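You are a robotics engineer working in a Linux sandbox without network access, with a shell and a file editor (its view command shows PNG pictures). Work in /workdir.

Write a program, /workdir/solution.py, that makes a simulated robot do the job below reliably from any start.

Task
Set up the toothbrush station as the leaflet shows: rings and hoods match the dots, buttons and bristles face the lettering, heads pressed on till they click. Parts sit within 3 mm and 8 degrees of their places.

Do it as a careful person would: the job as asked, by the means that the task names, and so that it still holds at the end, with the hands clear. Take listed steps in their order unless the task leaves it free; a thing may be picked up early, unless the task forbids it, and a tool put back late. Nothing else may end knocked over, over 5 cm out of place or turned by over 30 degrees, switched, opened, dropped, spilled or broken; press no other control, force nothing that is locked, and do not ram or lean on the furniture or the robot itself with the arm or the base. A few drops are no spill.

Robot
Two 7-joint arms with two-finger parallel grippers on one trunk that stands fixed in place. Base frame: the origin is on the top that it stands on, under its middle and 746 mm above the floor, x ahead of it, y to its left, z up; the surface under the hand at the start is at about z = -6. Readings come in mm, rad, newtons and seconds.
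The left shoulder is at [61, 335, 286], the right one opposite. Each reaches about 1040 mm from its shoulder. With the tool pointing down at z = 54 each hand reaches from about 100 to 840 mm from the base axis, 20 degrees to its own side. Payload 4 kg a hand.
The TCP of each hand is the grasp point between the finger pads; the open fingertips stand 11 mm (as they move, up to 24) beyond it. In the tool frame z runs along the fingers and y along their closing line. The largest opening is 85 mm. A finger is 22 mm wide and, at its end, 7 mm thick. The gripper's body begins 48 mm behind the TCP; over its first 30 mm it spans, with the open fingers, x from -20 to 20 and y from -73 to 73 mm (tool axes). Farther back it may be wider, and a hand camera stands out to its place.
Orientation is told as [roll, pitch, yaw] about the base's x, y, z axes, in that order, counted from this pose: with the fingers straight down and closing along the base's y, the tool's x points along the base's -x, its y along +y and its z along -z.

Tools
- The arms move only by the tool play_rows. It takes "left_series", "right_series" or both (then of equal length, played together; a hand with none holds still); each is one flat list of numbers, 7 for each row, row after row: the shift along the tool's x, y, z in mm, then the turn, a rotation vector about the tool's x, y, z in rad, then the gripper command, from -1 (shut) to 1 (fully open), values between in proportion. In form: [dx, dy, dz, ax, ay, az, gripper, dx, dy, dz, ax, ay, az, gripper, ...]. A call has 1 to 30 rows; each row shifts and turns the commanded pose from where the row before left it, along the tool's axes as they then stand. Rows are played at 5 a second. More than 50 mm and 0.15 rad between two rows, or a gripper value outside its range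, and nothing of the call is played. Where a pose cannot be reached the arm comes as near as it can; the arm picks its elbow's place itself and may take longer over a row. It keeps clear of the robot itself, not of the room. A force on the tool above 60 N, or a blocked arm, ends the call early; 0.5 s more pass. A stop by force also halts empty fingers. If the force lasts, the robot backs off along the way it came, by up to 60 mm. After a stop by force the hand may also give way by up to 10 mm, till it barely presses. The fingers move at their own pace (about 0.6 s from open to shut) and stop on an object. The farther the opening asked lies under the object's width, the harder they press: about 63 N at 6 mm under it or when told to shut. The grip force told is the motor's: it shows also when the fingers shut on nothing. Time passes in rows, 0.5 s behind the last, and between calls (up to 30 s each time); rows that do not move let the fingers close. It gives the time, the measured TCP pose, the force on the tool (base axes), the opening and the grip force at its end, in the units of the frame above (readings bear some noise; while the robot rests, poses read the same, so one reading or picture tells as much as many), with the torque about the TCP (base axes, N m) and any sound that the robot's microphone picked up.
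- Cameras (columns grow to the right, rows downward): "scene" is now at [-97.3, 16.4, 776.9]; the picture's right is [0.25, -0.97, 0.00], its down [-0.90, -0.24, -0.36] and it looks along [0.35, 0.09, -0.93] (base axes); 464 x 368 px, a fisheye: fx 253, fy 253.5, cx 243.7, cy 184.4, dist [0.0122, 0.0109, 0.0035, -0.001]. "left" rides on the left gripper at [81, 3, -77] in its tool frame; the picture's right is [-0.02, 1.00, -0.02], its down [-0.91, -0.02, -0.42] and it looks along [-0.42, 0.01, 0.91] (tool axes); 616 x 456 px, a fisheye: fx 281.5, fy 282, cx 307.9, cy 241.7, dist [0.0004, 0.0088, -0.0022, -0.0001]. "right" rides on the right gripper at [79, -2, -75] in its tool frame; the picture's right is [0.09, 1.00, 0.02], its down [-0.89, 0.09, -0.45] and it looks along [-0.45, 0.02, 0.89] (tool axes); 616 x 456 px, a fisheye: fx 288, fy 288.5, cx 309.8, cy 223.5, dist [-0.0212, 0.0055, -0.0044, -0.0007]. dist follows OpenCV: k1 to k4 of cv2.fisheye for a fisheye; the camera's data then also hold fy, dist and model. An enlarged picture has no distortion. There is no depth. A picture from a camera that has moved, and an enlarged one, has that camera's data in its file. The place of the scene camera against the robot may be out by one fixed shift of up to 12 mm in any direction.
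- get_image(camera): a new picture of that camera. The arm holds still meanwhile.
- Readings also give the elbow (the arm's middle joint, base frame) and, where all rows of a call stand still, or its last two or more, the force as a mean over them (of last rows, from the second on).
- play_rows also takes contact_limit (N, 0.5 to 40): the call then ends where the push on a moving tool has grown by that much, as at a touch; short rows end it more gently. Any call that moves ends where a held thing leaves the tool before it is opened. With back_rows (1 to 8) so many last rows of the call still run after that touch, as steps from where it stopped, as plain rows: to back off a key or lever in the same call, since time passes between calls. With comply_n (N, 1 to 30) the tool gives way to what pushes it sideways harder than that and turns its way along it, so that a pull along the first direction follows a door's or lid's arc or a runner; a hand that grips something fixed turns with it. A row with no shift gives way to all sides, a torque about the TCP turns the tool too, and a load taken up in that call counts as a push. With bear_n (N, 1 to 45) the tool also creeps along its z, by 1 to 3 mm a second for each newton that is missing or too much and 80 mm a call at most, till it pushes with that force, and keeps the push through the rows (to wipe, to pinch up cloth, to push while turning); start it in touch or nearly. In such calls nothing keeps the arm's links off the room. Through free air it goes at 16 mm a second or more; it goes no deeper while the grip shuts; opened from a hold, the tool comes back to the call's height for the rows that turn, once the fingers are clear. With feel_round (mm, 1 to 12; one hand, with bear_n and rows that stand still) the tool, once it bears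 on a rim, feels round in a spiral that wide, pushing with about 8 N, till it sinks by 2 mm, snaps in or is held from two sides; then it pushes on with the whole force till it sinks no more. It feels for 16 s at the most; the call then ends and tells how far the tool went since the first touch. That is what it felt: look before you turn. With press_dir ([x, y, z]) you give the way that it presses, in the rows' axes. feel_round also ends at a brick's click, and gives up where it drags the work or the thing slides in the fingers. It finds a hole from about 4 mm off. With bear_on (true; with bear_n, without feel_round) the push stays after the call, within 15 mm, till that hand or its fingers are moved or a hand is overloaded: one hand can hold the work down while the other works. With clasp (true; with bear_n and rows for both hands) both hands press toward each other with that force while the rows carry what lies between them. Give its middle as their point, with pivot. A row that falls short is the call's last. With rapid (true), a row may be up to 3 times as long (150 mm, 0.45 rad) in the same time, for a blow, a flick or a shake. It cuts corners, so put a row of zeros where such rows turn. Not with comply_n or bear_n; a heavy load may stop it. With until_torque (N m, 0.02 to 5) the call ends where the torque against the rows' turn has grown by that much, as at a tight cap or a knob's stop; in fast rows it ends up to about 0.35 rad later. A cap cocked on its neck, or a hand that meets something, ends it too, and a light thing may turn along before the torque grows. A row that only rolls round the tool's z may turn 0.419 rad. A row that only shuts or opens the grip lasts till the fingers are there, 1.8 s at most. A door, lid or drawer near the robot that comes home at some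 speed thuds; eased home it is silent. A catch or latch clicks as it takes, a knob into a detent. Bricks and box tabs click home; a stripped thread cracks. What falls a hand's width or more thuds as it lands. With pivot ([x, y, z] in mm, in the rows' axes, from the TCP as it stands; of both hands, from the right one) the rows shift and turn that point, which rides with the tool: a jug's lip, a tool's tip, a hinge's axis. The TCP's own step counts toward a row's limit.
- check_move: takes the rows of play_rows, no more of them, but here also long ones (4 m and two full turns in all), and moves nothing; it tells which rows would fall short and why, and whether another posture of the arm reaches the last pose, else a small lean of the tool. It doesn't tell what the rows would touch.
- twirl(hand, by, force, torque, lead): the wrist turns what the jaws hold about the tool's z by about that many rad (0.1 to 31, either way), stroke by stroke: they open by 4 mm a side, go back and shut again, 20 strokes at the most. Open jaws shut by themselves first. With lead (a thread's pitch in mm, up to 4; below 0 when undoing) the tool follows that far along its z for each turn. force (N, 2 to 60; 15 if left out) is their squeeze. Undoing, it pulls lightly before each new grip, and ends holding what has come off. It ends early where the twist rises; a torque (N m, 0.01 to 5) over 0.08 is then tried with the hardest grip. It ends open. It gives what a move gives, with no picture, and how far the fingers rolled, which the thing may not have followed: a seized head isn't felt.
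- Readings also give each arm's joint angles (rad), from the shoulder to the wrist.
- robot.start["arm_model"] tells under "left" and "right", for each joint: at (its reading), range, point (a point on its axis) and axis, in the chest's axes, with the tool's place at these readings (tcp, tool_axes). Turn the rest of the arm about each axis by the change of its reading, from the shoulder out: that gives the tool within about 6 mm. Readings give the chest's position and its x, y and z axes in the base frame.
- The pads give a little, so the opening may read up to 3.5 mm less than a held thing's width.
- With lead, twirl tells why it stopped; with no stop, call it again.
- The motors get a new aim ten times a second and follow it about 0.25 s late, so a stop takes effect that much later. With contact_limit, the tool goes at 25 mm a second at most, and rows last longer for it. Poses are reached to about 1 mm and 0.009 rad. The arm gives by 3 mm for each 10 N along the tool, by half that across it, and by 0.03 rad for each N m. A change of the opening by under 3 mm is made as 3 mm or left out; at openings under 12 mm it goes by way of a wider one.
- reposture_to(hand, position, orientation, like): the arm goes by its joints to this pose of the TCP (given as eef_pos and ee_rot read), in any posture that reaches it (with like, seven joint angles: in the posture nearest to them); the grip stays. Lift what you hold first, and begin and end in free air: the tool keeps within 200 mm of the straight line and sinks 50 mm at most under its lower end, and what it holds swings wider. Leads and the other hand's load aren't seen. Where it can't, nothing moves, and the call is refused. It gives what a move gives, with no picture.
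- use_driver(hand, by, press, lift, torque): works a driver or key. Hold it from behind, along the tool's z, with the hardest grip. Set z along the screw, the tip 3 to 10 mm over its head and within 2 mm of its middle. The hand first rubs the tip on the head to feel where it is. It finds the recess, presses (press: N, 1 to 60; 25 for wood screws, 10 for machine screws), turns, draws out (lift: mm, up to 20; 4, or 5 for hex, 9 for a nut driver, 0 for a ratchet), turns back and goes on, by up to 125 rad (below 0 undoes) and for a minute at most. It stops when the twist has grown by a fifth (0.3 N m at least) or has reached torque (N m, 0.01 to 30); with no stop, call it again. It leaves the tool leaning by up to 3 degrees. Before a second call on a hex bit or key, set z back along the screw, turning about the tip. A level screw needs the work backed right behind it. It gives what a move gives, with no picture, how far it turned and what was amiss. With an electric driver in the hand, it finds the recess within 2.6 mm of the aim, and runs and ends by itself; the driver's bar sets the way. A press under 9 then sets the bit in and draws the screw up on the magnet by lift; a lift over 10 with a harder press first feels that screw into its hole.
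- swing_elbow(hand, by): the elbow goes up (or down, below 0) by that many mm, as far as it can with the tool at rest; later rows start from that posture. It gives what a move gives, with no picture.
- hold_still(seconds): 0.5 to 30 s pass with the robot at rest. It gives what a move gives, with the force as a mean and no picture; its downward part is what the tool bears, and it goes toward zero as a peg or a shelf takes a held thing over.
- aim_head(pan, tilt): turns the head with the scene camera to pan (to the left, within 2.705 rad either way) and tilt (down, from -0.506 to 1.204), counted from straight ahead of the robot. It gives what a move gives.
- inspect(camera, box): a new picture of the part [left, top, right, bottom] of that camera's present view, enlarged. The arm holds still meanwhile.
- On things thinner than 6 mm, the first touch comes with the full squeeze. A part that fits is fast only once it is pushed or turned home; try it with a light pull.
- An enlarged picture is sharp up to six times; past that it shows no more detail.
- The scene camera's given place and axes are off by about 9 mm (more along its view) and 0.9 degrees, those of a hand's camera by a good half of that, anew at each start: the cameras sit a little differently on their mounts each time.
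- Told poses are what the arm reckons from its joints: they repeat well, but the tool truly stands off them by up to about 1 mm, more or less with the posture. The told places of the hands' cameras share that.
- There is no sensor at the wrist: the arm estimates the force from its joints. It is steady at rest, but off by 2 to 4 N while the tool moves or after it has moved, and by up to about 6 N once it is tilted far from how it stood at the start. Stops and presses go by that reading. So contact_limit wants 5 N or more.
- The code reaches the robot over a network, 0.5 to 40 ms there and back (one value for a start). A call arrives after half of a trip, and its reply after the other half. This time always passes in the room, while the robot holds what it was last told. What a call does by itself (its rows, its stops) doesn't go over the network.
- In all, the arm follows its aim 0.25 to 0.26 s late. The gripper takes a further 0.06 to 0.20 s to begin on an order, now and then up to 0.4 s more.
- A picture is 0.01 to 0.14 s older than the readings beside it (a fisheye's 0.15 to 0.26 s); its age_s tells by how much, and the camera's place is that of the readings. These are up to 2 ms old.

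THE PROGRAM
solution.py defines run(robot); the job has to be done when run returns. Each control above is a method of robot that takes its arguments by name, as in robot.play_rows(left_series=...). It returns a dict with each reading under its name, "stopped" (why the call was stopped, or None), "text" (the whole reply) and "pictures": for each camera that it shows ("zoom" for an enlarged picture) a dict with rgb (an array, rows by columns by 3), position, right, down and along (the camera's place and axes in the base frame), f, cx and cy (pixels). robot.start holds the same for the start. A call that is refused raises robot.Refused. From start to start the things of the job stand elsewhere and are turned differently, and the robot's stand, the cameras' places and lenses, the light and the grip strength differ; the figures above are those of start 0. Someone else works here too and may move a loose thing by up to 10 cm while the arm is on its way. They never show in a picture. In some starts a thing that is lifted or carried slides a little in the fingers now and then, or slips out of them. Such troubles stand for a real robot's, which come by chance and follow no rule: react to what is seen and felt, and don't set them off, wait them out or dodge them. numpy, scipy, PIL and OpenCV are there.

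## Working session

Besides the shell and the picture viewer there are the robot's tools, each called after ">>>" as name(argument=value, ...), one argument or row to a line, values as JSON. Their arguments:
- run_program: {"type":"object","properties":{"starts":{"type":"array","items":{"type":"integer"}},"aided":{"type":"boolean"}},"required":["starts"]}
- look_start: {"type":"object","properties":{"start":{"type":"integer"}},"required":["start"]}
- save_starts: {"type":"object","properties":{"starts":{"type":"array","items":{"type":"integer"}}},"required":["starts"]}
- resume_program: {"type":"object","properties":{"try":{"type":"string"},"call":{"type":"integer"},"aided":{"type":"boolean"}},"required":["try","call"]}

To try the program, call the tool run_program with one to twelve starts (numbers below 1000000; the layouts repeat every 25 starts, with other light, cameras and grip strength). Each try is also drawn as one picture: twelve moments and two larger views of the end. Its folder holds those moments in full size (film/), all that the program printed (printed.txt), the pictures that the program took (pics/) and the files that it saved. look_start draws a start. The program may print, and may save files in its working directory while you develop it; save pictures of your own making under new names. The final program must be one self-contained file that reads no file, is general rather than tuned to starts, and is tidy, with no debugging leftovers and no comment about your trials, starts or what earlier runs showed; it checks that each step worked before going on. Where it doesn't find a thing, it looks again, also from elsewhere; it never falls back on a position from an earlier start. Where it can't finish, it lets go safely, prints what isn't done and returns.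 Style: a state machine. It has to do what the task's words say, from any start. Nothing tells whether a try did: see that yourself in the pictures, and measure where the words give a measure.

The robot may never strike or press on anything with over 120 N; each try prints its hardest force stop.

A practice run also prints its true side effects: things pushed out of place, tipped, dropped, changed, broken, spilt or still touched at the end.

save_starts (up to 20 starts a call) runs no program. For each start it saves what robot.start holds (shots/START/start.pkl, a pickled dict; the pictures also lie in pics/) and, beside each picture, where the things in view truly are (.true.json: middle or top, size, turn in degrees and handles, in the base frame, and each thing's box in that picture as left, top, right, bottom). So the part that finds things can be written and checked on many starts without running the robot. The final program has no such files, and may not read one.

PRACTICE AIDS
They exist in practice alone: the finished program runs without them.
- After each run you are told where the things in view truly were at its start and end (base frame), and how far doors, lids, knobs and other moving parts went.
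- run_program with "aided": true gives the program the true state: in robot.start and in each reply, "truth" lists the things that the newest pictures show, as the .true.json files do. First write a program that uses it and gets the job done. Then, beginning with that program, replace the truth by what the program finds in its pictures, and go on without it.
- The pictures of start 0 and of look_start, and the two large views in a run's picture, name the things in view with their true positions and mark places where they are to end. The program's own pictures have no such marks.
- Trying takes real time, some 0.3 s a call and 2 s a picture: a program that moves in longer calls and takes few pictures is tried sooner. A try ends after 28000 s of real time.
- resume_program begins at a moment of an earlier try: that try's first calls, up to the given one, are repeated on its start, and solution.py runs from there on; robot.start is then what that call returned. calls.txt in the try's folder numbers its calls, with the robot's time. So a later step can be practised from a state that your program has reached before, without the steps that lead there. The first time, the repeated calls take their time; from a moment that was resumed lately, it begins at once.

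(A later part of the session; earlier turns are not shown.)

>>> run_program(
  starts=[20,21,22,23,24,62],
)

```text
start 20: the program ran to its end; ended at 1620 s after 1004 calls; force stops 0; side effects: none; picture: runs/047_start20/film.png
truly, at the start (base frame, mm): toothbrush handle middle [248.0, 380.0, 82.0], turned -52.0 degrees; red ring middle [484.0, -243.0, 0.0], turned 60.0 degrees; red hood middle [335.0, -391.0, 20.0], turned 135.0 degrees; toothbrush handle middle [254.0, 325.0, 82.0], turned -66.0 degrees; yellow ring middle [356.0, -343.0, 10.0], turned 179.0 degrees; yellow hood middle [401.0, -283.0, 20.0], turned -79.0 degrees; toothbrush handle middle [261.0, 269.0, 82.0], turned -175.0 degrees; green ring middle [399.0, -359.0, 10.0], turned -169.0 degrees; green hood middle [267.0, -454.0, 10.0], turned 98.0 degrees; toothbrush handle middle [268.0, 214.0, 82.0], turned 20.0 degrees; blue ring middle [433.0, -149.0, 0.0], turned -124.0 degrees; blue hood middle [205.0, -406.0, 10.0], turned 59.0 degrees; rinsing beaker middle [366.0, 359.0, 35.0], turned -24.0 degrees; rinsing beaker middle [181.0, 223.0, 35.0], turned -158.0 degrees; floss tray middle [552.0, -356.0, 13.0], turned 16.0 degrees; sand timer middle [86.0, 22.0, 32.0], turned 137.0 degrees
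truly, at the end (base frame, mm): toothbrush handle middle [329.0, -23.0, 88.0], turned -86.0 degrees; red ring middle [321.0, 77.0, 140.0], turned -160.0 degrees; red hood middle [317.0, 77.0, 211.0], turned -85.0 degrees; toothbrush handle middle [321.0, 77.0, 88.0], turned -85.0 degrees; yellow ring middle [325.0, 25.0, 140.0], turned -92.0 degrees; yellow hood middle [320.0, 26.0, 211.0], turned -85.0 degrees; toothbrush handle middle [325.0, 26.0, 88.0], turned -86.0 degrees; green ring middle [329.0, -24.0, 140.0], turned 2.0 degrees; green hood middle [325.0, -23.0, 211.0], turned -85.0 degrees; toothbrush handle middle [334.0, -72.0, 88.0], turned -86.0 degrees; blue ring middle [334.0, -73.0, 140.0], turned 123.0 degrees; blue hood middle [328.0, -72.0, 211.0], turned -84.0 degrees; rinsing beaker middle [289.0, 133.0, 47.0], turned -64.0 degrees; rinsing beaker middle [312.0, -134.0, 47.0], turned 57.0 degrees; floss tray middle [260.0, 26.0, 25.0], turned 95.0 degrees; sand timer middle [268.0, -75.0, 44.0], turned -173.0 degrees
The toothbrush station is set up.

start 21: the program ran to its end; ended at 1551 s after 924 calls; force stops 0; side effects: none; picture: runs/047_start21/film.png
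truly, at the start (base frame, mm): toothbrush handle middle [342.0, 485.0, 83.0], turned 177.0 degrees; red ring middle [240.0, -484.0, -2.0], turned -29.0 degrees; red hood middle [111.0, -111.0, 9.0], turned 5.0 degrees; toothbrush handle middle [334.0, 427.0, 87.0], turned 137.0 degrees; yellow ring middle [434.0, -34.0, -2.0], turned 25.0 degrees; yellow hood middle [180.0, -442.0, 9.0], turned 88.0 degrees; toothbrush handle middle [327.0, 370.0, 83.0], turned 113.0 degrees; green ring middle [320.0, -431.0, -2.0], turned -127.0 degrees; green hood middle [93.0, -189.0, 9.0], turned 138.0 degrees; toothbrush handle middle [319.0, 312.0, 83.0], turned -67.0 degrees; blue ring middle [414.0, -81.0, -2.0], turned 47.0 degrees; blue hood middle [183.0, -11.0, 9.0], turned 16.0 degrees; rinsing beaker middle [426.0, 382.0, 34.0], turned 119.0 degrees; rinsing beaker middle [628.0, 266.0, 34.0], turned -171.0 degrees; floss tray middle [420.0, -294.0, 11.0], turned -69.0 degrees; sand timer middle [376.0, 274.0, 31.0], turned -24.0 degrees
truly, at the end (base frame, mm): toothbrush handle middle [318.0, -57.0, 90.0], turned -104.0 degrees; red ring middle [358.0, 94.0, 143.0], turned 135.0 degrees; red hood middle [111.0, -111.0, 9.0], turned 5.0 degrees; toothbrush handle middle [358.0, 94.0, 90.0], turned -105.0 degrees; yellow ring middle [343.0, 43.0, 143.0], turned 28.0 degrees; yellow hood middle [339.0, 46.0, 217.0], turned -104.0 degrees; toothbrush handle middle [344.0, 44.0, 90.0], turned -104.0 degrees; green ring middle [332.0, -6.0, 143.0], turned -64.0 degrees; green hood middle [328.0, -6.0, 217.0], turned -105.0 degrees; toothbrush handle middle [332.0, -7.0, 90.0], turned -103.0 degrees; blue ring middle [318.0, -57.0, 143.0], turned 61.0 degrees;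 blue hood middle [314.0, -55.0, 217.0], turned 75.0 degrees; rinsing beaker middle [275.0, -109.0, 47.0], turned 44.0 degrees; rinsing beaker middle [346.0, 161.0, 47.0], turned 54.0 degrees; floss tray middle [281.0, 67.0, 24.0], turned 76.0 degrees; sand timer middle [254.0, -36.0, 43.0], turned -83.0 degrees
Not in place: head, red hood

start 22: the program ran to its end; ended at 1629 s after 951 calls; force stops 0; side effects: none; picture: runs/047_start22/film.png
truly, at the start (base frame, mm): toothbrush handle middle [180.0, 648.0, 82.0], turned -137.0 degrees; red ring middle [166.0, -74.0, 8.0], turned -159.0 degrees; red hood middle [132.0, 65.0, 8.0], turned 84.0 degrees; toothbrush handle middle [218.0, 604.0, 82.0], turned 28.0 degrees; yellow ring middle [383.0, -240.0, -2.0], turned -168.0 degrees; yellow hood middle [430.0, -216.0, 8.0], turned 161.0 degrees; toothbrush handle middle [255.0, 561.0, 82.0], turned -108.0 degrees; green ring middle [604.0, -95.0, -2.0], turned 65.0 degrees; green hood middle [116.0, 221.0, 8.0], turned 135.0 degrees; toothbrush handle middle [292.0, 517.0, 82.0], turned 103.0 degrees; blue ring middle [420.0, 48.0, -2.0], turned -49.0 degrees; blue hood middle [380.0, 96.0, 8.0], turned -31.0 degrees; rinsing beaker middle [13.0, 648.0, 34.0], turned 137.0 degrees; rinsing beaker middle [-1.0, 523.0, 34.0], turned -128.0 degrees; floss tray middle [399.0, -69.0, 11.0], turned -104.0 degrees; sand timer middle [114.0, 268.0, 30.0], turned 173.0 degrees
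truly, at the end (base frame, mm): toothbrush handle middle [290.0, 299.0, 88.0], turned -85.0 degrees; red ring middle [290.0, 299.0, 141.0], turned -95.0 degrees; red hood middle [286.0, 298.0, 214.0], turned 96.0 degrees; toothbrush handle middle [296.0, 248.0, 88.0], turned -83.0 degrees; yellow ring middle [296.0, 248.0, 141.0], turned 124.0 degrees; yellow hood middle [291.0, 247.0, 214.0], turned 96.0 degrees; toothbrush handle middle [307.0, 145.0, 88.0], turned -84.0 degrees; green ring middle [302.0, 195.0, 141.0], turned 101.0 degrees; green hood middle [296.0, 196.0, 214.0], turned 96.0 degrees; toothbrush handle middle [302.0, 196.0, 88.0], turned -84.0 degrees; blue ring middle [307.0, 144.0, 141.0], turned 46.0 degrees; blue hood middle [303.0, 144.0, 214.0], turned -84.0 degrees; rinsing beaker middle [285.0, 81.0, 46.0], turned -22.0 degrees; rinsing beaker middle [256.0, 356.0, 46.0], turned 88.0 degrees; floss tray middle [230.0, 245.0, 23.0], turned 96.0 degrees; sand timer middle [240.0, 142.0, 43.0], turned -91.0 degrees
The toothbrush station is set up.

start 23: the program ran to its end; ended at 26 s after 17 calls; force stops 0; side effects: none; picture: runs/047_start23/film.png
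truly, at the start (base frame, mm): toothbrush handle middle [846.0, 253.0, 80.0], turned -21.0 degrees; red hood middle [372.0, 184.0, 10.0], turned 121.0 degrees; toothbrush handle middle [792.0, 246.0, 82.0], turned -25.0 degrees; yellow ring middle [479.0, 210.0, 0.0], turned -115.0 degrees; yellow hood middle [159.0, -110.0, 10.0], turned 65.0 degrees; toothbrush handle middle [737.0, 240.0, 80.0], turned -51.0 degrees; green ring middle [252.0, 298.0, 0.0], turned -172.0 degrees; green hood middle [265.0, 225.0, 10.0], turned -144.0 degrees; toothbrush handle middle [683.0, 234.0, 80.0], turned 1.0 degrees; blue ring middle [125.0, 112.0, 10.0], turned 74.0 degrees; blue hood middle [70.0, 130.0, 10.0], turned 30.0 degrees; rinsing beaker middle [668.0, -21.0, 34.0], turned 113.0 degrees; rinsing beaker middle [786.0, 125.0, 34.0], turned 56.0 degrees; floss tray middle [240.0, -99.0, 12.0], turned 103.0 degrees; sand timer middle [847.0, -4.0, 31.0], turned 109.0 degrees; brush head middle [293.0, 23.0, 44.0], turned 161.0 degrees
truly, at the end (base frame, mm): toothbrush handle middle [846.0, 253.0, 80.0], turned -21.0 degrees; red ring middle [63.0, -127.0, 0.0], turned -84.0 degrees; red hood middle [372.0, 184.0, 10.0], turned 121.0 degrees; toothbrush handle middle [792.0, 246.0, 82.0], turned -25.0 degrees; yellow ring middle [479.0, 210.0, 0.0], turned -115.0 degrees; yellow hood middle [159.0, -110.0, 10.0], turned 65.0 degrees; toothbrush handle middle [737.0, 240.0, 80.0], turned -51.0 degrees; green ring middle [252.0, 298.0, 0.0], turned -172.0 degrees; green hood middle [265.0, 225.0, 10.0], turned -144.0 degrees; toothbrush handle middle [683.0, 234.0, 80.0], turned 1.0 degrees; blue ring middle [125.0, 112.0, 10.0], turned 74.0 degrees; blue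 hood middle [70.0, 130.0, 10.0], turned 30.0 degrees; rinsing beaker middle [668.0, -21.0, 34.0], turned 113.0 degrees; rinsing beaker middle [786.0, 125.0, 34.0], turned 56.0 degrees; floss tray middle [240.0, -99.0, 12.0], turned 103.0 degrees; sand timer middle [847.0, -4.0, 31.0], turned 109.0 degrees
Not in place: any part (no station seen)

start 24: the program ran to its end; ended at 1282 s after 842 calls; force stops 0; side effects: none; picture: runs/047_start24/film.png
truly, at the start (base frame, mm): toothbrush handle middle [301.0, 488.0, 79.0], turned -129.0 degrees; red ring middle [536.0, -280.0, -2.0], turned 44.0 degrees; red hood middle [261.0, -370.0, 8.0], turned 19.0 degrees; toothbrush handle middle [296.0, 436.0, 74.0], turned 79.0 degrees; yellow ring middle [198.0, 60.0, -2.0], turned 34.0 degrees; yellow hood middle [214.0, -264.0, 18.0], turned -177.0 degrees; toothbrush handle middle [290.0, 385.0, 74.0], turned -80.0 degrees; green ring middle [141.0, 76.0, -2.0], turned -60.0 degrees; green hood middle [213.0, -397.0, 8.0], turned -37.0 degrees; toothbrush handle middle [285.0, 333.0, 74.0], turned 6.0 degrees; blue ring middle [458.0, -179.0, -2.0], turned 84.0 degrees; blue hood middle [167.0, -169.0, 8.0], turned 82.0 degrees; rinsing beaker middle [455.0, 312.0, 31.0], turned 18.0 degrees; rinsing beaker middle [506.0, 433.0, 31.0], turned 158.0 degrees; floss tray middle [391.0, -275.0, 10.0], turned 156.0 degrees; sand timer middle [238.0, 177.0, 28.0], turned 49.0 degrees
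truly, at the end (base frame, mm): toothbrush handle middle [366.0, 16.0, 80.0], turned -109.0 degrees; red ring middle [397.0, 104.0, 128.0], turned 99.0 degrees; red hood middle [392.0, 106.0, 194.0], turned -109.0 degrees; toothbrush handle middle [381.0, 61.0, 80.0], turned -110.0 degrees; yellow ring middle [381.0, 61.0, 128.0], turned 14.0 degrees; yellow hood middle [378.0, 61.0, 194.0], turned 70.0 degrees; toothbrush handle middle [396.0, 104.0, 80.0], turned -110.0 degrees; green ring middle [366.0, 17.0, 128.0], turned -80.0 degrees; green hood middle [362.0, 17.0, 194.0], turned -109.0 degrees; toothbrush handle middle [350.0, -27.0, 80.0], turned -110.0 degrees; blue ring middle [350.0, -27.0, 128.0], turned -177.0 degrees; blue hood middle [347.0, -27.0, 194.0], turned 70.0 degrees; rinsing beaker middle [309.0, -71.0, 42.0], turned -47.0 degrees; rinsing beaker middle [392.0, 165.0, 42.0], turned 124.0 degrees; floss tray middle [327.0, 85.0, 21.0], turned -109.0 degrees; sand timer middle [296.0, -5.0, 39.0], turned 29.0 degrees
The toothbrush station is set up.

start 62: the program ran to its end; ended at 3860 s after 2355 calls; force stops 0; side effects: none; picture: runs/047_start62/film.png
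truly, at the start (base frame, mm): toothbrush handle middle [230.0, 492.0, 83.0], turned 90.0 degrees; red ring middle [568.0, -167.0, -2.0], turned 98.0 degrees; red hood middle [165.0, 16.0, 8.0], turned 50.0 degrees; toothbrush handle middle [250.0, 437.0, 83.0], turned 55.0 degrees; yellow ring middle [223.0, -312.0, -2.0], turned -38.0 degrees; yellow hood middle [488.0, -165.0, 8.0], turned 105.0 degrees; toothbrush handle middle [270.0, 383.0, 83.0], turned -63.0 degrees; green ring middle [176.0, -321.0, -2.0], turned -63.0 degrees; green hood middle [175.0, -222.0, 8.0], turned -167.0 degrees; toothbrush handle middle [290.0, 328.0, 83.0], turned 53.0 degrees; blue ring middle [409.0, 43.0, -2.0], turned 127.0 degrees; blue hood middle [155.0, -64.0, 8.0], turned -99.0 degrees; rinsing beaker middle [406.0, 374.0, 34.0], turned 20.0 degrees; rinsing beaker middle [503.0, 476.0, 34.0], turned 159.0 degrees; floss tray middle [518.0, -253.0, 11.0], turned -60.0 degrees; sand timer middle [137.0, 430.0, 31.0], turned -119.0 degrees
truly, at the end (base frame, mm): toothbrush handle middle [326.0, 52.0, 89.0], turned -94.0 degrees; red ring middle [568.0, -167.0, -2.0], turned 98.0 degrees; red hood middle [165.0, 16.0, 8.0], turned 50.0 degrees; toothbrush handle middle [323.0, 1.0, 89.0], turned -94.0 degrees; yellow ring middle [329.0, 104.0, 143.0], turned 124.0 degrees; yellow hood middle [324.0, 105.0, 217.0], turned 86.0 degrees; toothbrush handle middle [329.0, 104.0, 89.0], turned -94.0 degrees; green ring middle [327.0, 52.0, 143.0], turned -129.0 degrees; green hood middle [322.0, 53.0, 217.0], turned -94.0 degrees; toothbrush handle middle [298.0, 328.0, 88.0], turned 48.0 degrees; blue ring middle [323.0, 1.0, 143.0], turned 137.0 degrees; blue hood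 middle [319.0, 1.0, 217.0], turned -94.0 degrees; rinsing beaker middle [290.0, -59.0, 46.0], turned -44.0 degrees; rinsing beaker middle [309.0, 220.0, 46.0], turned 126.0 degrees; floss tray middle [262.0, 114.0, 23.0], turned 86.0 degrees; sand timer middle [255.0, 8.0, 43.0], turned -79.0 degrees
Not in place: handle, red ring, head, red hood
```

```bash
cd /workdir && python rep.py 047 1500
```

```text
## 047_start20
verify>INSPECT#173; approach>SEARCH#498; found head (471 -171 3 | 63/92); approach>CHOOSE#602; approach>SEARCH#637; found head (397 -341 4 | -48/0); approach>CHOOSE#688x2; approach>SEARCH#694; found red hood (330 -399 4 | 134/0); approach>CHOOSE#713; verify>INSPECT#749; choose>SEARCH#756; found head (712 -227 -5 | 160/0); approach>SEARCH#773; found head (480 -116 4 | -0/94); choose>SEARCH#791; found head (718 -167 3 | -110/92); choose>SEARCH#805; found head (480 -113 3 | 0/94); choose>SEARCH#820; found head (378 -267 12 | 38/94); DET#834 head r29; approach>SEARCH#941; found yellow hood (396 -293 4 | 97/0); wall 1712 cpu 240
## 047_start21
insert>AIM#135
SLIP carry#794; found head (353 -232 2 | 27/92); choose>SEARCH#820; found head (353 -232 1 | 33/86); choose>SEARCH#836; found head (353 -232 1 | 33/86); wall 1698 cpu 243
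## 047_start22
DET#603 red ring r20; verify>INSPECT#724; DET#734 head r18; DET#789 head r17; insert>AIM#892; wall 1649 cpu 146
## 047_start23
EXC survey #7 Halted ['the right forearm leant on something, up to 39 N', 'hardest press of base, trunk or arm so far: 35 N', 'sto; recover>SURVEY#7; EXC survey #9 Halted ['the right forearm leant on something, up to 50 N', 'hardest press of base, trunk or arm so far: 49 N', 'sto; EXC survey #11 Halted ['the right forearm leant on something, up to 57 N', 'hardest press of base, trunk or arm so far: 57 N', 'st; EXC survey #13 Halted ['the right forearm leant on something, up to 58 N', 'hardest press of base, trunk or arm so far: 57 N', 'st; recover>SURVEY#13; EXC survey #15 Halted ['the right forearm leant on something, up to 44 N', 'hardest press of base, trunk or arm so far: 57 N', 'st; EXC survey #17 Halted ['the right forearm leant on something, up to 58 N', 'hardest press of base, trunk or arm so far: 57 N', 'st; wall 19 cpu 0
## 047_start24
insert>AIM#127
SLIP carry#658; found head (346 -230 11 | -46/92); DET#676 head r42; DET#694 head l27; wall 1398 cpu 164
## 047_start62
insert>AIM#109; DET#477 handle l15; DET#503 handle l12; wall 3471 cpu 232
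```

```bash
cd /workdir; ls; ls src; wc -l src/*; ls runs 2>/dev/null | tail -20; ls -d */ 
```

```text
build.py
calls.sh
dev
lg.sh
mont.py
pics
rep.py
rep.sh
res.sh
runs
seg.sh
shots
solution.py
src
start0
tw.sh
a_geometry.py
b_shapes.py
c_view.py
d_station.py
e_fit.py
f_find.py
g_hand.py
h_arm.py
i_plan.py
j_scene.py
k_job.py
   133 src/a_geometry.py
   165 src/b_shapes.py
   138 src/c_view.py
   113 src/d_station.py
   168 src/e_fit.py
   244 src/f_find.py
    56 src/g_hand.py
   211 src/h_arm.py
   250 src/i_plan.py
   262 src/j_scene.py
   673 src/k_job.py
  2413 total
039_start37
039_start39
040_start37
041_start37
042_start37
043_start37
044_start37
045_start37
046_start15
046_start16
046_start17
046_start18
046_start19
046_start61
047_start20
047_start21
047_start22
047_start23
047_start24
047_start62
dev/
pics/
runs/
shots/
src/
start0/
```

>>> look_start(
  start=23,
)

```text
t: 0.0
left_eef_pos: [483.3, 364.8, 327.4]
left_ee_rot: [0.0, -0.002, 0.0]
left_ft_force: [0.0, 0.0, 0.0]
left_ft_torque: [0.0, 0.0, 0.0]
left_opening: 85.3
left_gripper_force: 0.0
left_joint angles: [0.428, 0.311, 0.714, 1.485, -0.202, 1.419, -2.848]
left_elbow: [183.0, 281.0, 685.1]
right_eef_pos: [498.6, -335.4, 243.6]
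right_ee_rot: [0.0, 0.0, 0.002]
right_ft_force: [0.0, 0.0, 0.0]
right_ft_torque: [0.0, 0.0, 0.0]
right_opening: 85.3
right_gripper_force: 0.1
right_joint angles: [-2.403, -0.983, -1.388, 1.59, -0.972, 1.712, -2.19]
right_elbow: [313.9, -84.0, 514.0]
chest position: [-0.2, -0.1, 285.7]
chest axes: [[1.0, 0.0, 0.0], [0.0, 1.0, 0.0], [0.0, 0.0, 1.0]]
head pan, tilt: [-0.127, 0.951]
pictures: runs/048_start23/pics/000_scene.png, runs/048_start23/pics/000_right.png, runs/048_start23/pics/000_left.png
```

View /workdir/runs/048_start23/pics/000_scene.png

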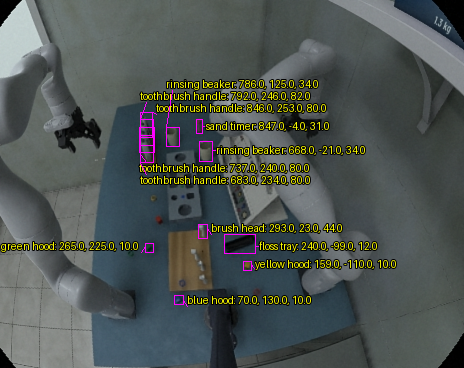

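```bash
cd /workdir; ls runs/047_start23 runs/047_start23/film; cat src/j_scene.py
```

```text
runs/047_start23:
calls.txt
film
film.png
job0007_SURVEY.pkl
job0009_SURVEY.pkl
job0011_SURVEY.pkl
job0013_SURVEY.pkl
job0015_SURVEY.pkl
job0017_FINISH.pkl
log.txt
pics
printed.txt
solution.py

runs/047_start23/film:
00_0s.png
01_0s.png
02_6s.png
03_6s.png
04_13s.png
05_13s.png
06_19s.png
07_19s.png
08_24s.png
09_24s.png
10_26s.png
11_26s.png
# ---------------------------------------------------------------- what is where

TABLE = np.array([[-80.0, -680.0], [760.0, 680.0]])  # the area in which parts are looked for
TOP_HALVES = (450, 670)
TRUNK = [lathe("foot", (-10, 50), (45, 50)), Solid("block", corners((-80, 50), (-35, 35), (45, 112))),
         Solid("mast", corners((-100, 25), (-25, 25), (112, 800)))]

Rated = collections.namedtuple("Rated", "rating thing")


class Scene:
    """The parts, and the props among which they stand: station, leaflet, board and rack."""

    def __init__(self, station, shoulders):
        self.robot = TRUNK + [lathe("arm", (-300, 55), (55, 55)).moved(shift(shoulder)) for shoulder in shoulders]
        self.props = {"station": station}
        self.parts = []
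        self.vacated = []  # the places where parts have been missed
        self.table = station.pose[2, 3]
        self.top = Prism(corners(*TABLE.T, [self.table]))
        self.walls = []

    @property
    def station(self):
        return self.props["station"]

    def things(self, *but):
        return [thing for thing in (*self.props.values(), *self.parts) if thing not in but]

    def blockers(self, thing, *but):
        """The solids that may hide some of a thing."""
        near = [other for other in self.things(thing, *but) if other.top > thing.bottom + 1
                and norm(other.middle - thing.middle) < 2 * other.shape.radius + thing.shape.radius + 60]
        return self.robot + [solid for other in near for solid in other.solids()]

    def prisms(self, *but):
        """The room that a hand has to keep out of."""
        prisms = [Prism(solid.points, 7) for solid in self.robot]
        for thing in self.things(*but):
            if thing.kind == "leaflet":
                prisms += [Prism(thing.point(corners((-210, 210), (y, 186), [38 + 1.73 * y])), 6)
                           for y in range(0, 150, 19)]
            else:
                prisms += [Prism(solid.points) for solid in thing.solids()]
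        return prisms

    def courses(self, start, goal):
        """Points to go by from a start to a goal: none, or such that lead along the station's front or back."""
        (start_x, *_), (goal_x, *_) = apply(inverse(self.station.pose), [start, goal])
        yield ()
        for y in (-110, 115):
            via = apply(self.station.pose, [(np.clip(start_x, -215, 215), y, 0), (goal_x, y, 0)])
            yield from (via, via[1:])

    def risk(self, poses, body):
        """How bad a way is for a load: its length, with more weight where it is high or above an awkward place."""
        spots = np.array(poses)[:, :3, 3]
        posts = [Prism(solid.points) for solid in self.robot] + self.walls
        props = [Prism(self.props[kind].points()) for kind in self.props.keys() & {"station", "leaflet"}]
        room = np.min([post.beside(spots) - 40 for post in posts] + [prop.beside(spots) for prop in props], 0)
        weights = 0.1 + spots[:, 2] / 1000 + ramp(room, 50, 0)
        grazes = any(post.gap(apply(pose, body)) < 12 for pose in poses[1:-1] for post in posts)
        return norm(np.diff(spots, axis=0)) @ weights[1:] + 1000 * grazes

    def relief(self, points, *but):
        """The heights of what lies under points, wells and open vessels included."""
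        heights = np.full(points.shape[:-1], self.table)
        for thing in self.things(*but):
            for prism in (Prism(solid.points, -1.5) for solid in thing.solids()):
                inside = prism.beside(points)
                tops = np.where(inside < 0, prism.top, self.table)
                if thing.kind in ("tray", "beaker") and lean_of(thing.pose) < 0.3:
                    tops[inside < -1] = thing.bottom + 2
                for rim, _ in thing.shape.marks[-len(WELLS):] if thing.kind in ("station", "rack") else ():
                    tops[Prism(apply(thing.pose, rim), 1.5).beside(points) < 0] -= 21 * thing.scale
                heights = np.maximum(heights, tops)
        return heights

    def find_top(self, views):
        """The table's top is the rectangle of the commonest tint round the station. Walls may stand at all but its near edge."""
        step, area = 10.0, area_round(TABLE, 350)
        plane = grid(*(np.arange(low, high, step) for low, high in area.T), self.table)
        tints = np.array([(tone_of(sample(view.rgb, view.project(plane))) - view.camera.white)[..., :2] for view in views])
        shares = np.array([view.shows(plane) for view in views], float)
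        shares /= shares.sum(0) + 0.1
        near = norm(plane - self.station.middle) < 480
        counts, (edges, _) = np.histogramdd(tints[:, near].reshape(-1, 2), 200, [(-1, 1)] * 2, weights=shares[:, near].ravel())
        own = edges[list(np.unravel_index(cv2.GaussianBlur(counts, None, 4).argmax(), counts.shape))]
        votes = np.float32((ramp(norm(tints - own), 0.14, 0.02) * shares).sum(0))
        turns = [turn(Z * yaw) for yaw in np.arange(-0.6, 0.6, 0.01)]
        scores = np.array([cv2.blur(sample(votes, (apply(turned, plane)[..., :2] - area[0]) / step),
                                    [round(2 * half / step) for half in TOP_HALVES])
                           * (norm(apply(turned, plane) - self.station.middle) < 130) for turned in turns])
        which, *cell = np.unravel_index(scores.argmax(), scores.shape)
        pose, (x, y) = turns[which] @ shift(plane[tuple(cell)] - (X + Y) * step / 2), TOP_HALVES
        self.top, *self.walls = (Prism(apply(pose, corners(xs, ys, [800]))) for xs, ys in (
            ((-x, x), (-y, y)), ((x, 2 * x), (-y, y)), ((-x, x), (y, 2 * y)), ((-x, x), (-y, -2 * y))))

    def find_leaflet(self, views):
        """The leaflet stands beyond the station."""
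        model = resting(Thing("leaflet", 1.0, np.eye(4)), -Z)
        guesses = [model.at(shift(place) @ model.pose) for place in self.station.point(corners((-270, -90, 90, 270), (240, 400), [0]))]
        rough, standout = max((close_in(guess, best_views(guess, views, 12), period=2 * np.pi) for guess in guesses),
                              key=lambda found: found[1])
        if standout > 0.35:
            views = best_views(rough, views, 12)
            sizes = [rough.grown(share).at(rough.pose @ shift(X * share * end))
                     for share in (0, -0.04, 0.04, -0.08, 0.08, -0.12, 0.12) for end in (-210, 210)]
            self.props["leaflet"] = max((fit(size, views, (5, 5, 0, 0, 0, 0.05), reach=6) for size in sizes),
                                        key=lambda leaflet: agreement(leaflet, views)[0])

    def find_board(self, views):
        """The board is the wooden rectangle of about its size."""
        step, size = 2.0, np.ptp(SHAPES["board"].points, axis=0)
        wood = (coverage("wood", views, TABLE, step, [self.table + size[2]]) > 0.4).astype(np.uint8)
        for operation, cells in ((cv2.MORPH_OPEN, 3), (cv2.MORPH_CLOSE, 21), (cv2.MORPH_OPEN, 41)):
            wood = cv2.morphologyEx(wood, operation, cv2.getStructuringElement(cv2.MORPH_ELLIPSE, (cells, cells)))
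        for border in cv2.findContours(wood, cv2.RETR_EXTERNAL, cv2.CHAIN_APPROX_NONE)[0]:
            centre, sides, angle = cv2.minAreaRect(border)
            scale = np.r_[max(sides) * step, min(sides) * step, size[2]] / size
            if np.abs(scale - 1).max() < 0.25:
                yaw = np.radians(angle) + QUARTER * (sides[0] < sides[1])
                self.props["board"] = Thing("board", scale, standing((*(TABLE[0] + step * np.array(centre)), self.table), yaw))

    def find_rack(self, handle, views):
        """Finds the rack round a handle that stands in it.

        If it has turned about that handle, so have the others; if it stands elsewhere, they have to be found anew."""
        foot, old = handle.pose[:3, 3], self.rack_of(handle)
        model = Thing("rack", self.station.scale, np.eye(4))
        sockets = [apply(inverse(old.pose), foot)] if old else model.point(RACK_SOCKETS[:2])
        yaws = yaw_of(old.pose) + np.arange(-1, 1, 0.05) if old else np.arange(0, 2 * np.pi, 0.05)
        guesses = [model.at(at_height(standing(foot, yaw) @ shift(-socket), self.table)) for socket in sockets for yaw in yaws]
        views = best_views(handle, views, 6, self.robot)
        standouts = np.array([contrast(guess, views, np.zeros((1, 3)), 4)[0] for guess in guesses])
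        if standouts.max() > 0.25:
            rack = fit(guesses[standouts.argmax()], views, (2, 2, 0, 0, 0, 0.03), self.blockers(handle, old) + handle.solids())
            for part in [part for part in self.parts if part is not handle and self.rack_of(part)]:
                if old:
                    part.pose = rack.pose @ inverse(old.pose) @ part.pose
                else:
                    self.parts.remove(part)
            self.props["rack"] = rack

    def floors(self, model, area):
        """Where a part may rest: (height, area, test of a place) for the table and the top of each prop."""
        tops = {kind: Prism(prop.points()) for kind, prop in self.props.items()}
        yield self.table, area, lambda place: all(top.beside(place) > -8 for top in tops.values())
        if model.kind == "handle" and lean_of(model.pose) < 0.1:
            yield self.table + RACK_SOCKETS[0, 2] * model.scale, area, lambda place: tops["station"].beside(place) > 0
        for kind in tops.keys() - {"leaflet"}:
            within = np.clip(area_round(self.props[kind].points(), 25), *area)
            if np.ptp(within, axis=0).min() > 20:
                yield tops[kind].top, within, lambda place, top=tops[kind]: top.beside(place) < 10

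    def flat_guesses(self, model, count, views, area, sides):
        """Where a part may lie on one of these sides."""
        for side in sides:
            model = resting(model, side)
            period = 2 * np.pi / (SYMMETRY[model.kind] if side[2] else 1)
            for z, within, bears in self.floors(model, area):
                things = (model.at(shift(place + Z * z) @ model.pose) for place in blobs(model, views, within, z) if bears(place))
                for thing in itertools.islice(itertools.filterfalse(self.taken, things), count + 6):
                    thing, standout = close_in(thing, best_views(thing, views, 5, self.robot), self.blockers(thing), period)
                    if standout > 0.15:
                        yield thing

    def appraise(self, thing, views, spread):
        """A guess fitted to the views, and how well they bear it out. Each earlier miss at its place counts against it."""
        views, blockers = best_views(thing, views, 5, self.robot), self.blockers(thing)
        thing = fit(thing, views, spread, blockers, reach=2 * spread[2] + 1.5)
        edges, standout = agreement(thing, views, blockers)[0], contrast(thing, views, np.zeros((1, 3)), 1.2, blockers)[0]
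        if thing.kind == "tray":
            standout *= 0.7 + 0.1 * thing.pose[2, 2]
        return Rated(edges + standout / 2 - 0.1 * max(self.misses_at(thing) - 1, 0), thing)

    def rate(self, guesses, views, spread):
        """Appraises guesses. The best one, if it leaves doubt, is nudged about for a better fit."""
        rated = [self.appraise(guess, views, spread) for guess in guesses if not self.taken(guess)]
        for nudge in SCATTER[1:, :6] * spread if rated else ():
            rating, thing = max(rated, key=lambda entry: entry.rating)
            if 0.4 < rating < 1:
                change = shift(thing.middle + nudge[:3] * thing.shape.radius / 25) @ turn(nudge[3:] / 3) @ shift(-thing.middle)
                rated.append(self.appraise(thing.at(change @ thing.pose), views, spread))
        return rated

    def misses_at(self, thing):
        return sum(norm(thing.middle - spot) < 12 for spot in self.vacated)

    def adopt(self, rated, count, least, views):
        """Adds up to count of the best rated things to the parts, and returns them."""
        found = []
        for rating, thing in sorted(rated, key=lambda entry: -entry.rating):
            if len(found) < count and rating > least and not self.taken(thing):
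                thing.pose = oriented(thing, best_views(thing, views, 10, self.robot), self.blockers(thing)).pose
                found.append(thing)
                self.parts.append(thing)
        return found

    def leads(self, rated):
        """The best of the rated things, at two places at most, that are worth a closer look."""
        things = []
        for rating, thing in sorted(rated, key=lambda entry: -entry.rating):
            if rating > 0.5 and all(norm(thing.middle - other.middle) > 80 for other in things) and not self.taken(thing):
                things.append(thing)
        return things[:2]

    def free_poses(self, part, sides):
        """Poses of a part resting on these sides, at a few places on the table with room round them."""
        plane = grid(np.arange(150, 500, 20), np.arange(-460, 400, 20), self.table)
        room = np.min([prism.beside(plane) - min(prism.top, 300) / 6 for prism in self.prisms(part) + self.walls], 0)
        rests = [resting(part, side).pose for side in sides]
        return [standing(plane[index], yaw) @ rest for index in peaks(room, 5, 25, 5) for rest in rests
                for yaw in np.arange(0, 6.2 / (SYMMETRY[part.kind] if abs(rest[2, 2]) > 0.9 else 1), np.pi / 6)]

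    def taken(self, thing):
        """Whether a thing's place is off the table, or filled by a known part, a prop or the robot."""
        solids = self.robot + [solid for part in self.parts for solid in part.solids()]
        return (self.top.beside(thing.middle) > -20 or any(norm(part.middle - thing.middle) < 13 for part in self.parts)
                or self.relief(thing.middle[None], self.props.get("leaflet"), *self.parts)[0] > thing.middle[2]
                or any(solid.holds(thing.middle, 3) for solid in solids))

    def rack_of(self, part):
        """The rack, if this part stands in it."""
        rack = self.props.get("rack")
        return rack if rack and Prism(rack.points()).gap(part.point([(0, 0, 5)])) < 0 else None

    def rack_rose(self, views, handle, rise):
        """Whether views show that the rack came along with a handle that was raised so far."""
        rack, foot = self.props["rack"], handle.pose[:3, 3]
        ends = rack.point([(-112, 0, 0), (112, 0, 0)])
        hinge = ends[norm(ends - foot).argmax()]
        tipped = shift(hinge) @ turn(np.cross(foot - hinge, Z) * rise / norm(foot - hinge) ** 2) @ shift(-hinge)
        blockers = self.blockers(rack) + [solid for view in views for solid in view.screens]
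        guesses = [close_in(rack.at(change @ rack.pose), views, blockers)[0] for change in (np.eye(4), tipped, shift(Z * rise))]
        seen = best_fit([rack, *guesses], views, (2, 2, 1, 0.02, 0.01, 0.03), blockers, shift(foot))
        return (apply(seen.pose @ inverse(rack.pose), foot) - foot)[2] > rise / 2

    def in_sight(self, thing, view):
        """The share of a thing's contour that other things leave open to a view."""
        return len(contour(thing, view, self.blockers(thing)).points) / (len(contour(thing, view).points) + 1)

    def track(self, thing, views, spread):
        """Fits a thing anew if the last view that can show it has it about there. Returns False if it hasn't."""
        views = [view for view in views if self.in_sight(thing, view) > 0.3]
        if not views:
            return True
        blockers = self.blockers(thing)
        found = best_fit([thing, close_in(thing, views, blockers)[0]], views, spread, blockers)
        edges, paint = agreement(found, views[-1:], blockers)
        there = edges > (0.5 if paint > 0.15 else 0.8)
        if there:
            thing.pose = found.pose
        return there

    def gone(self, thing, view):
        """Whether a view shows a thing's place clearly, and empty."""
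        if view.shows(thing.points()).mean() < 0.9 or self.in_sight(thing, view) < 0.7:
            return False
        blockers = self.blockers(thing)
        edges, paint = agreement(fit(thing, [view], ON_SUPPORT, blockers), [view], blockers)
        return edges + paint / 2 < 0.35
```

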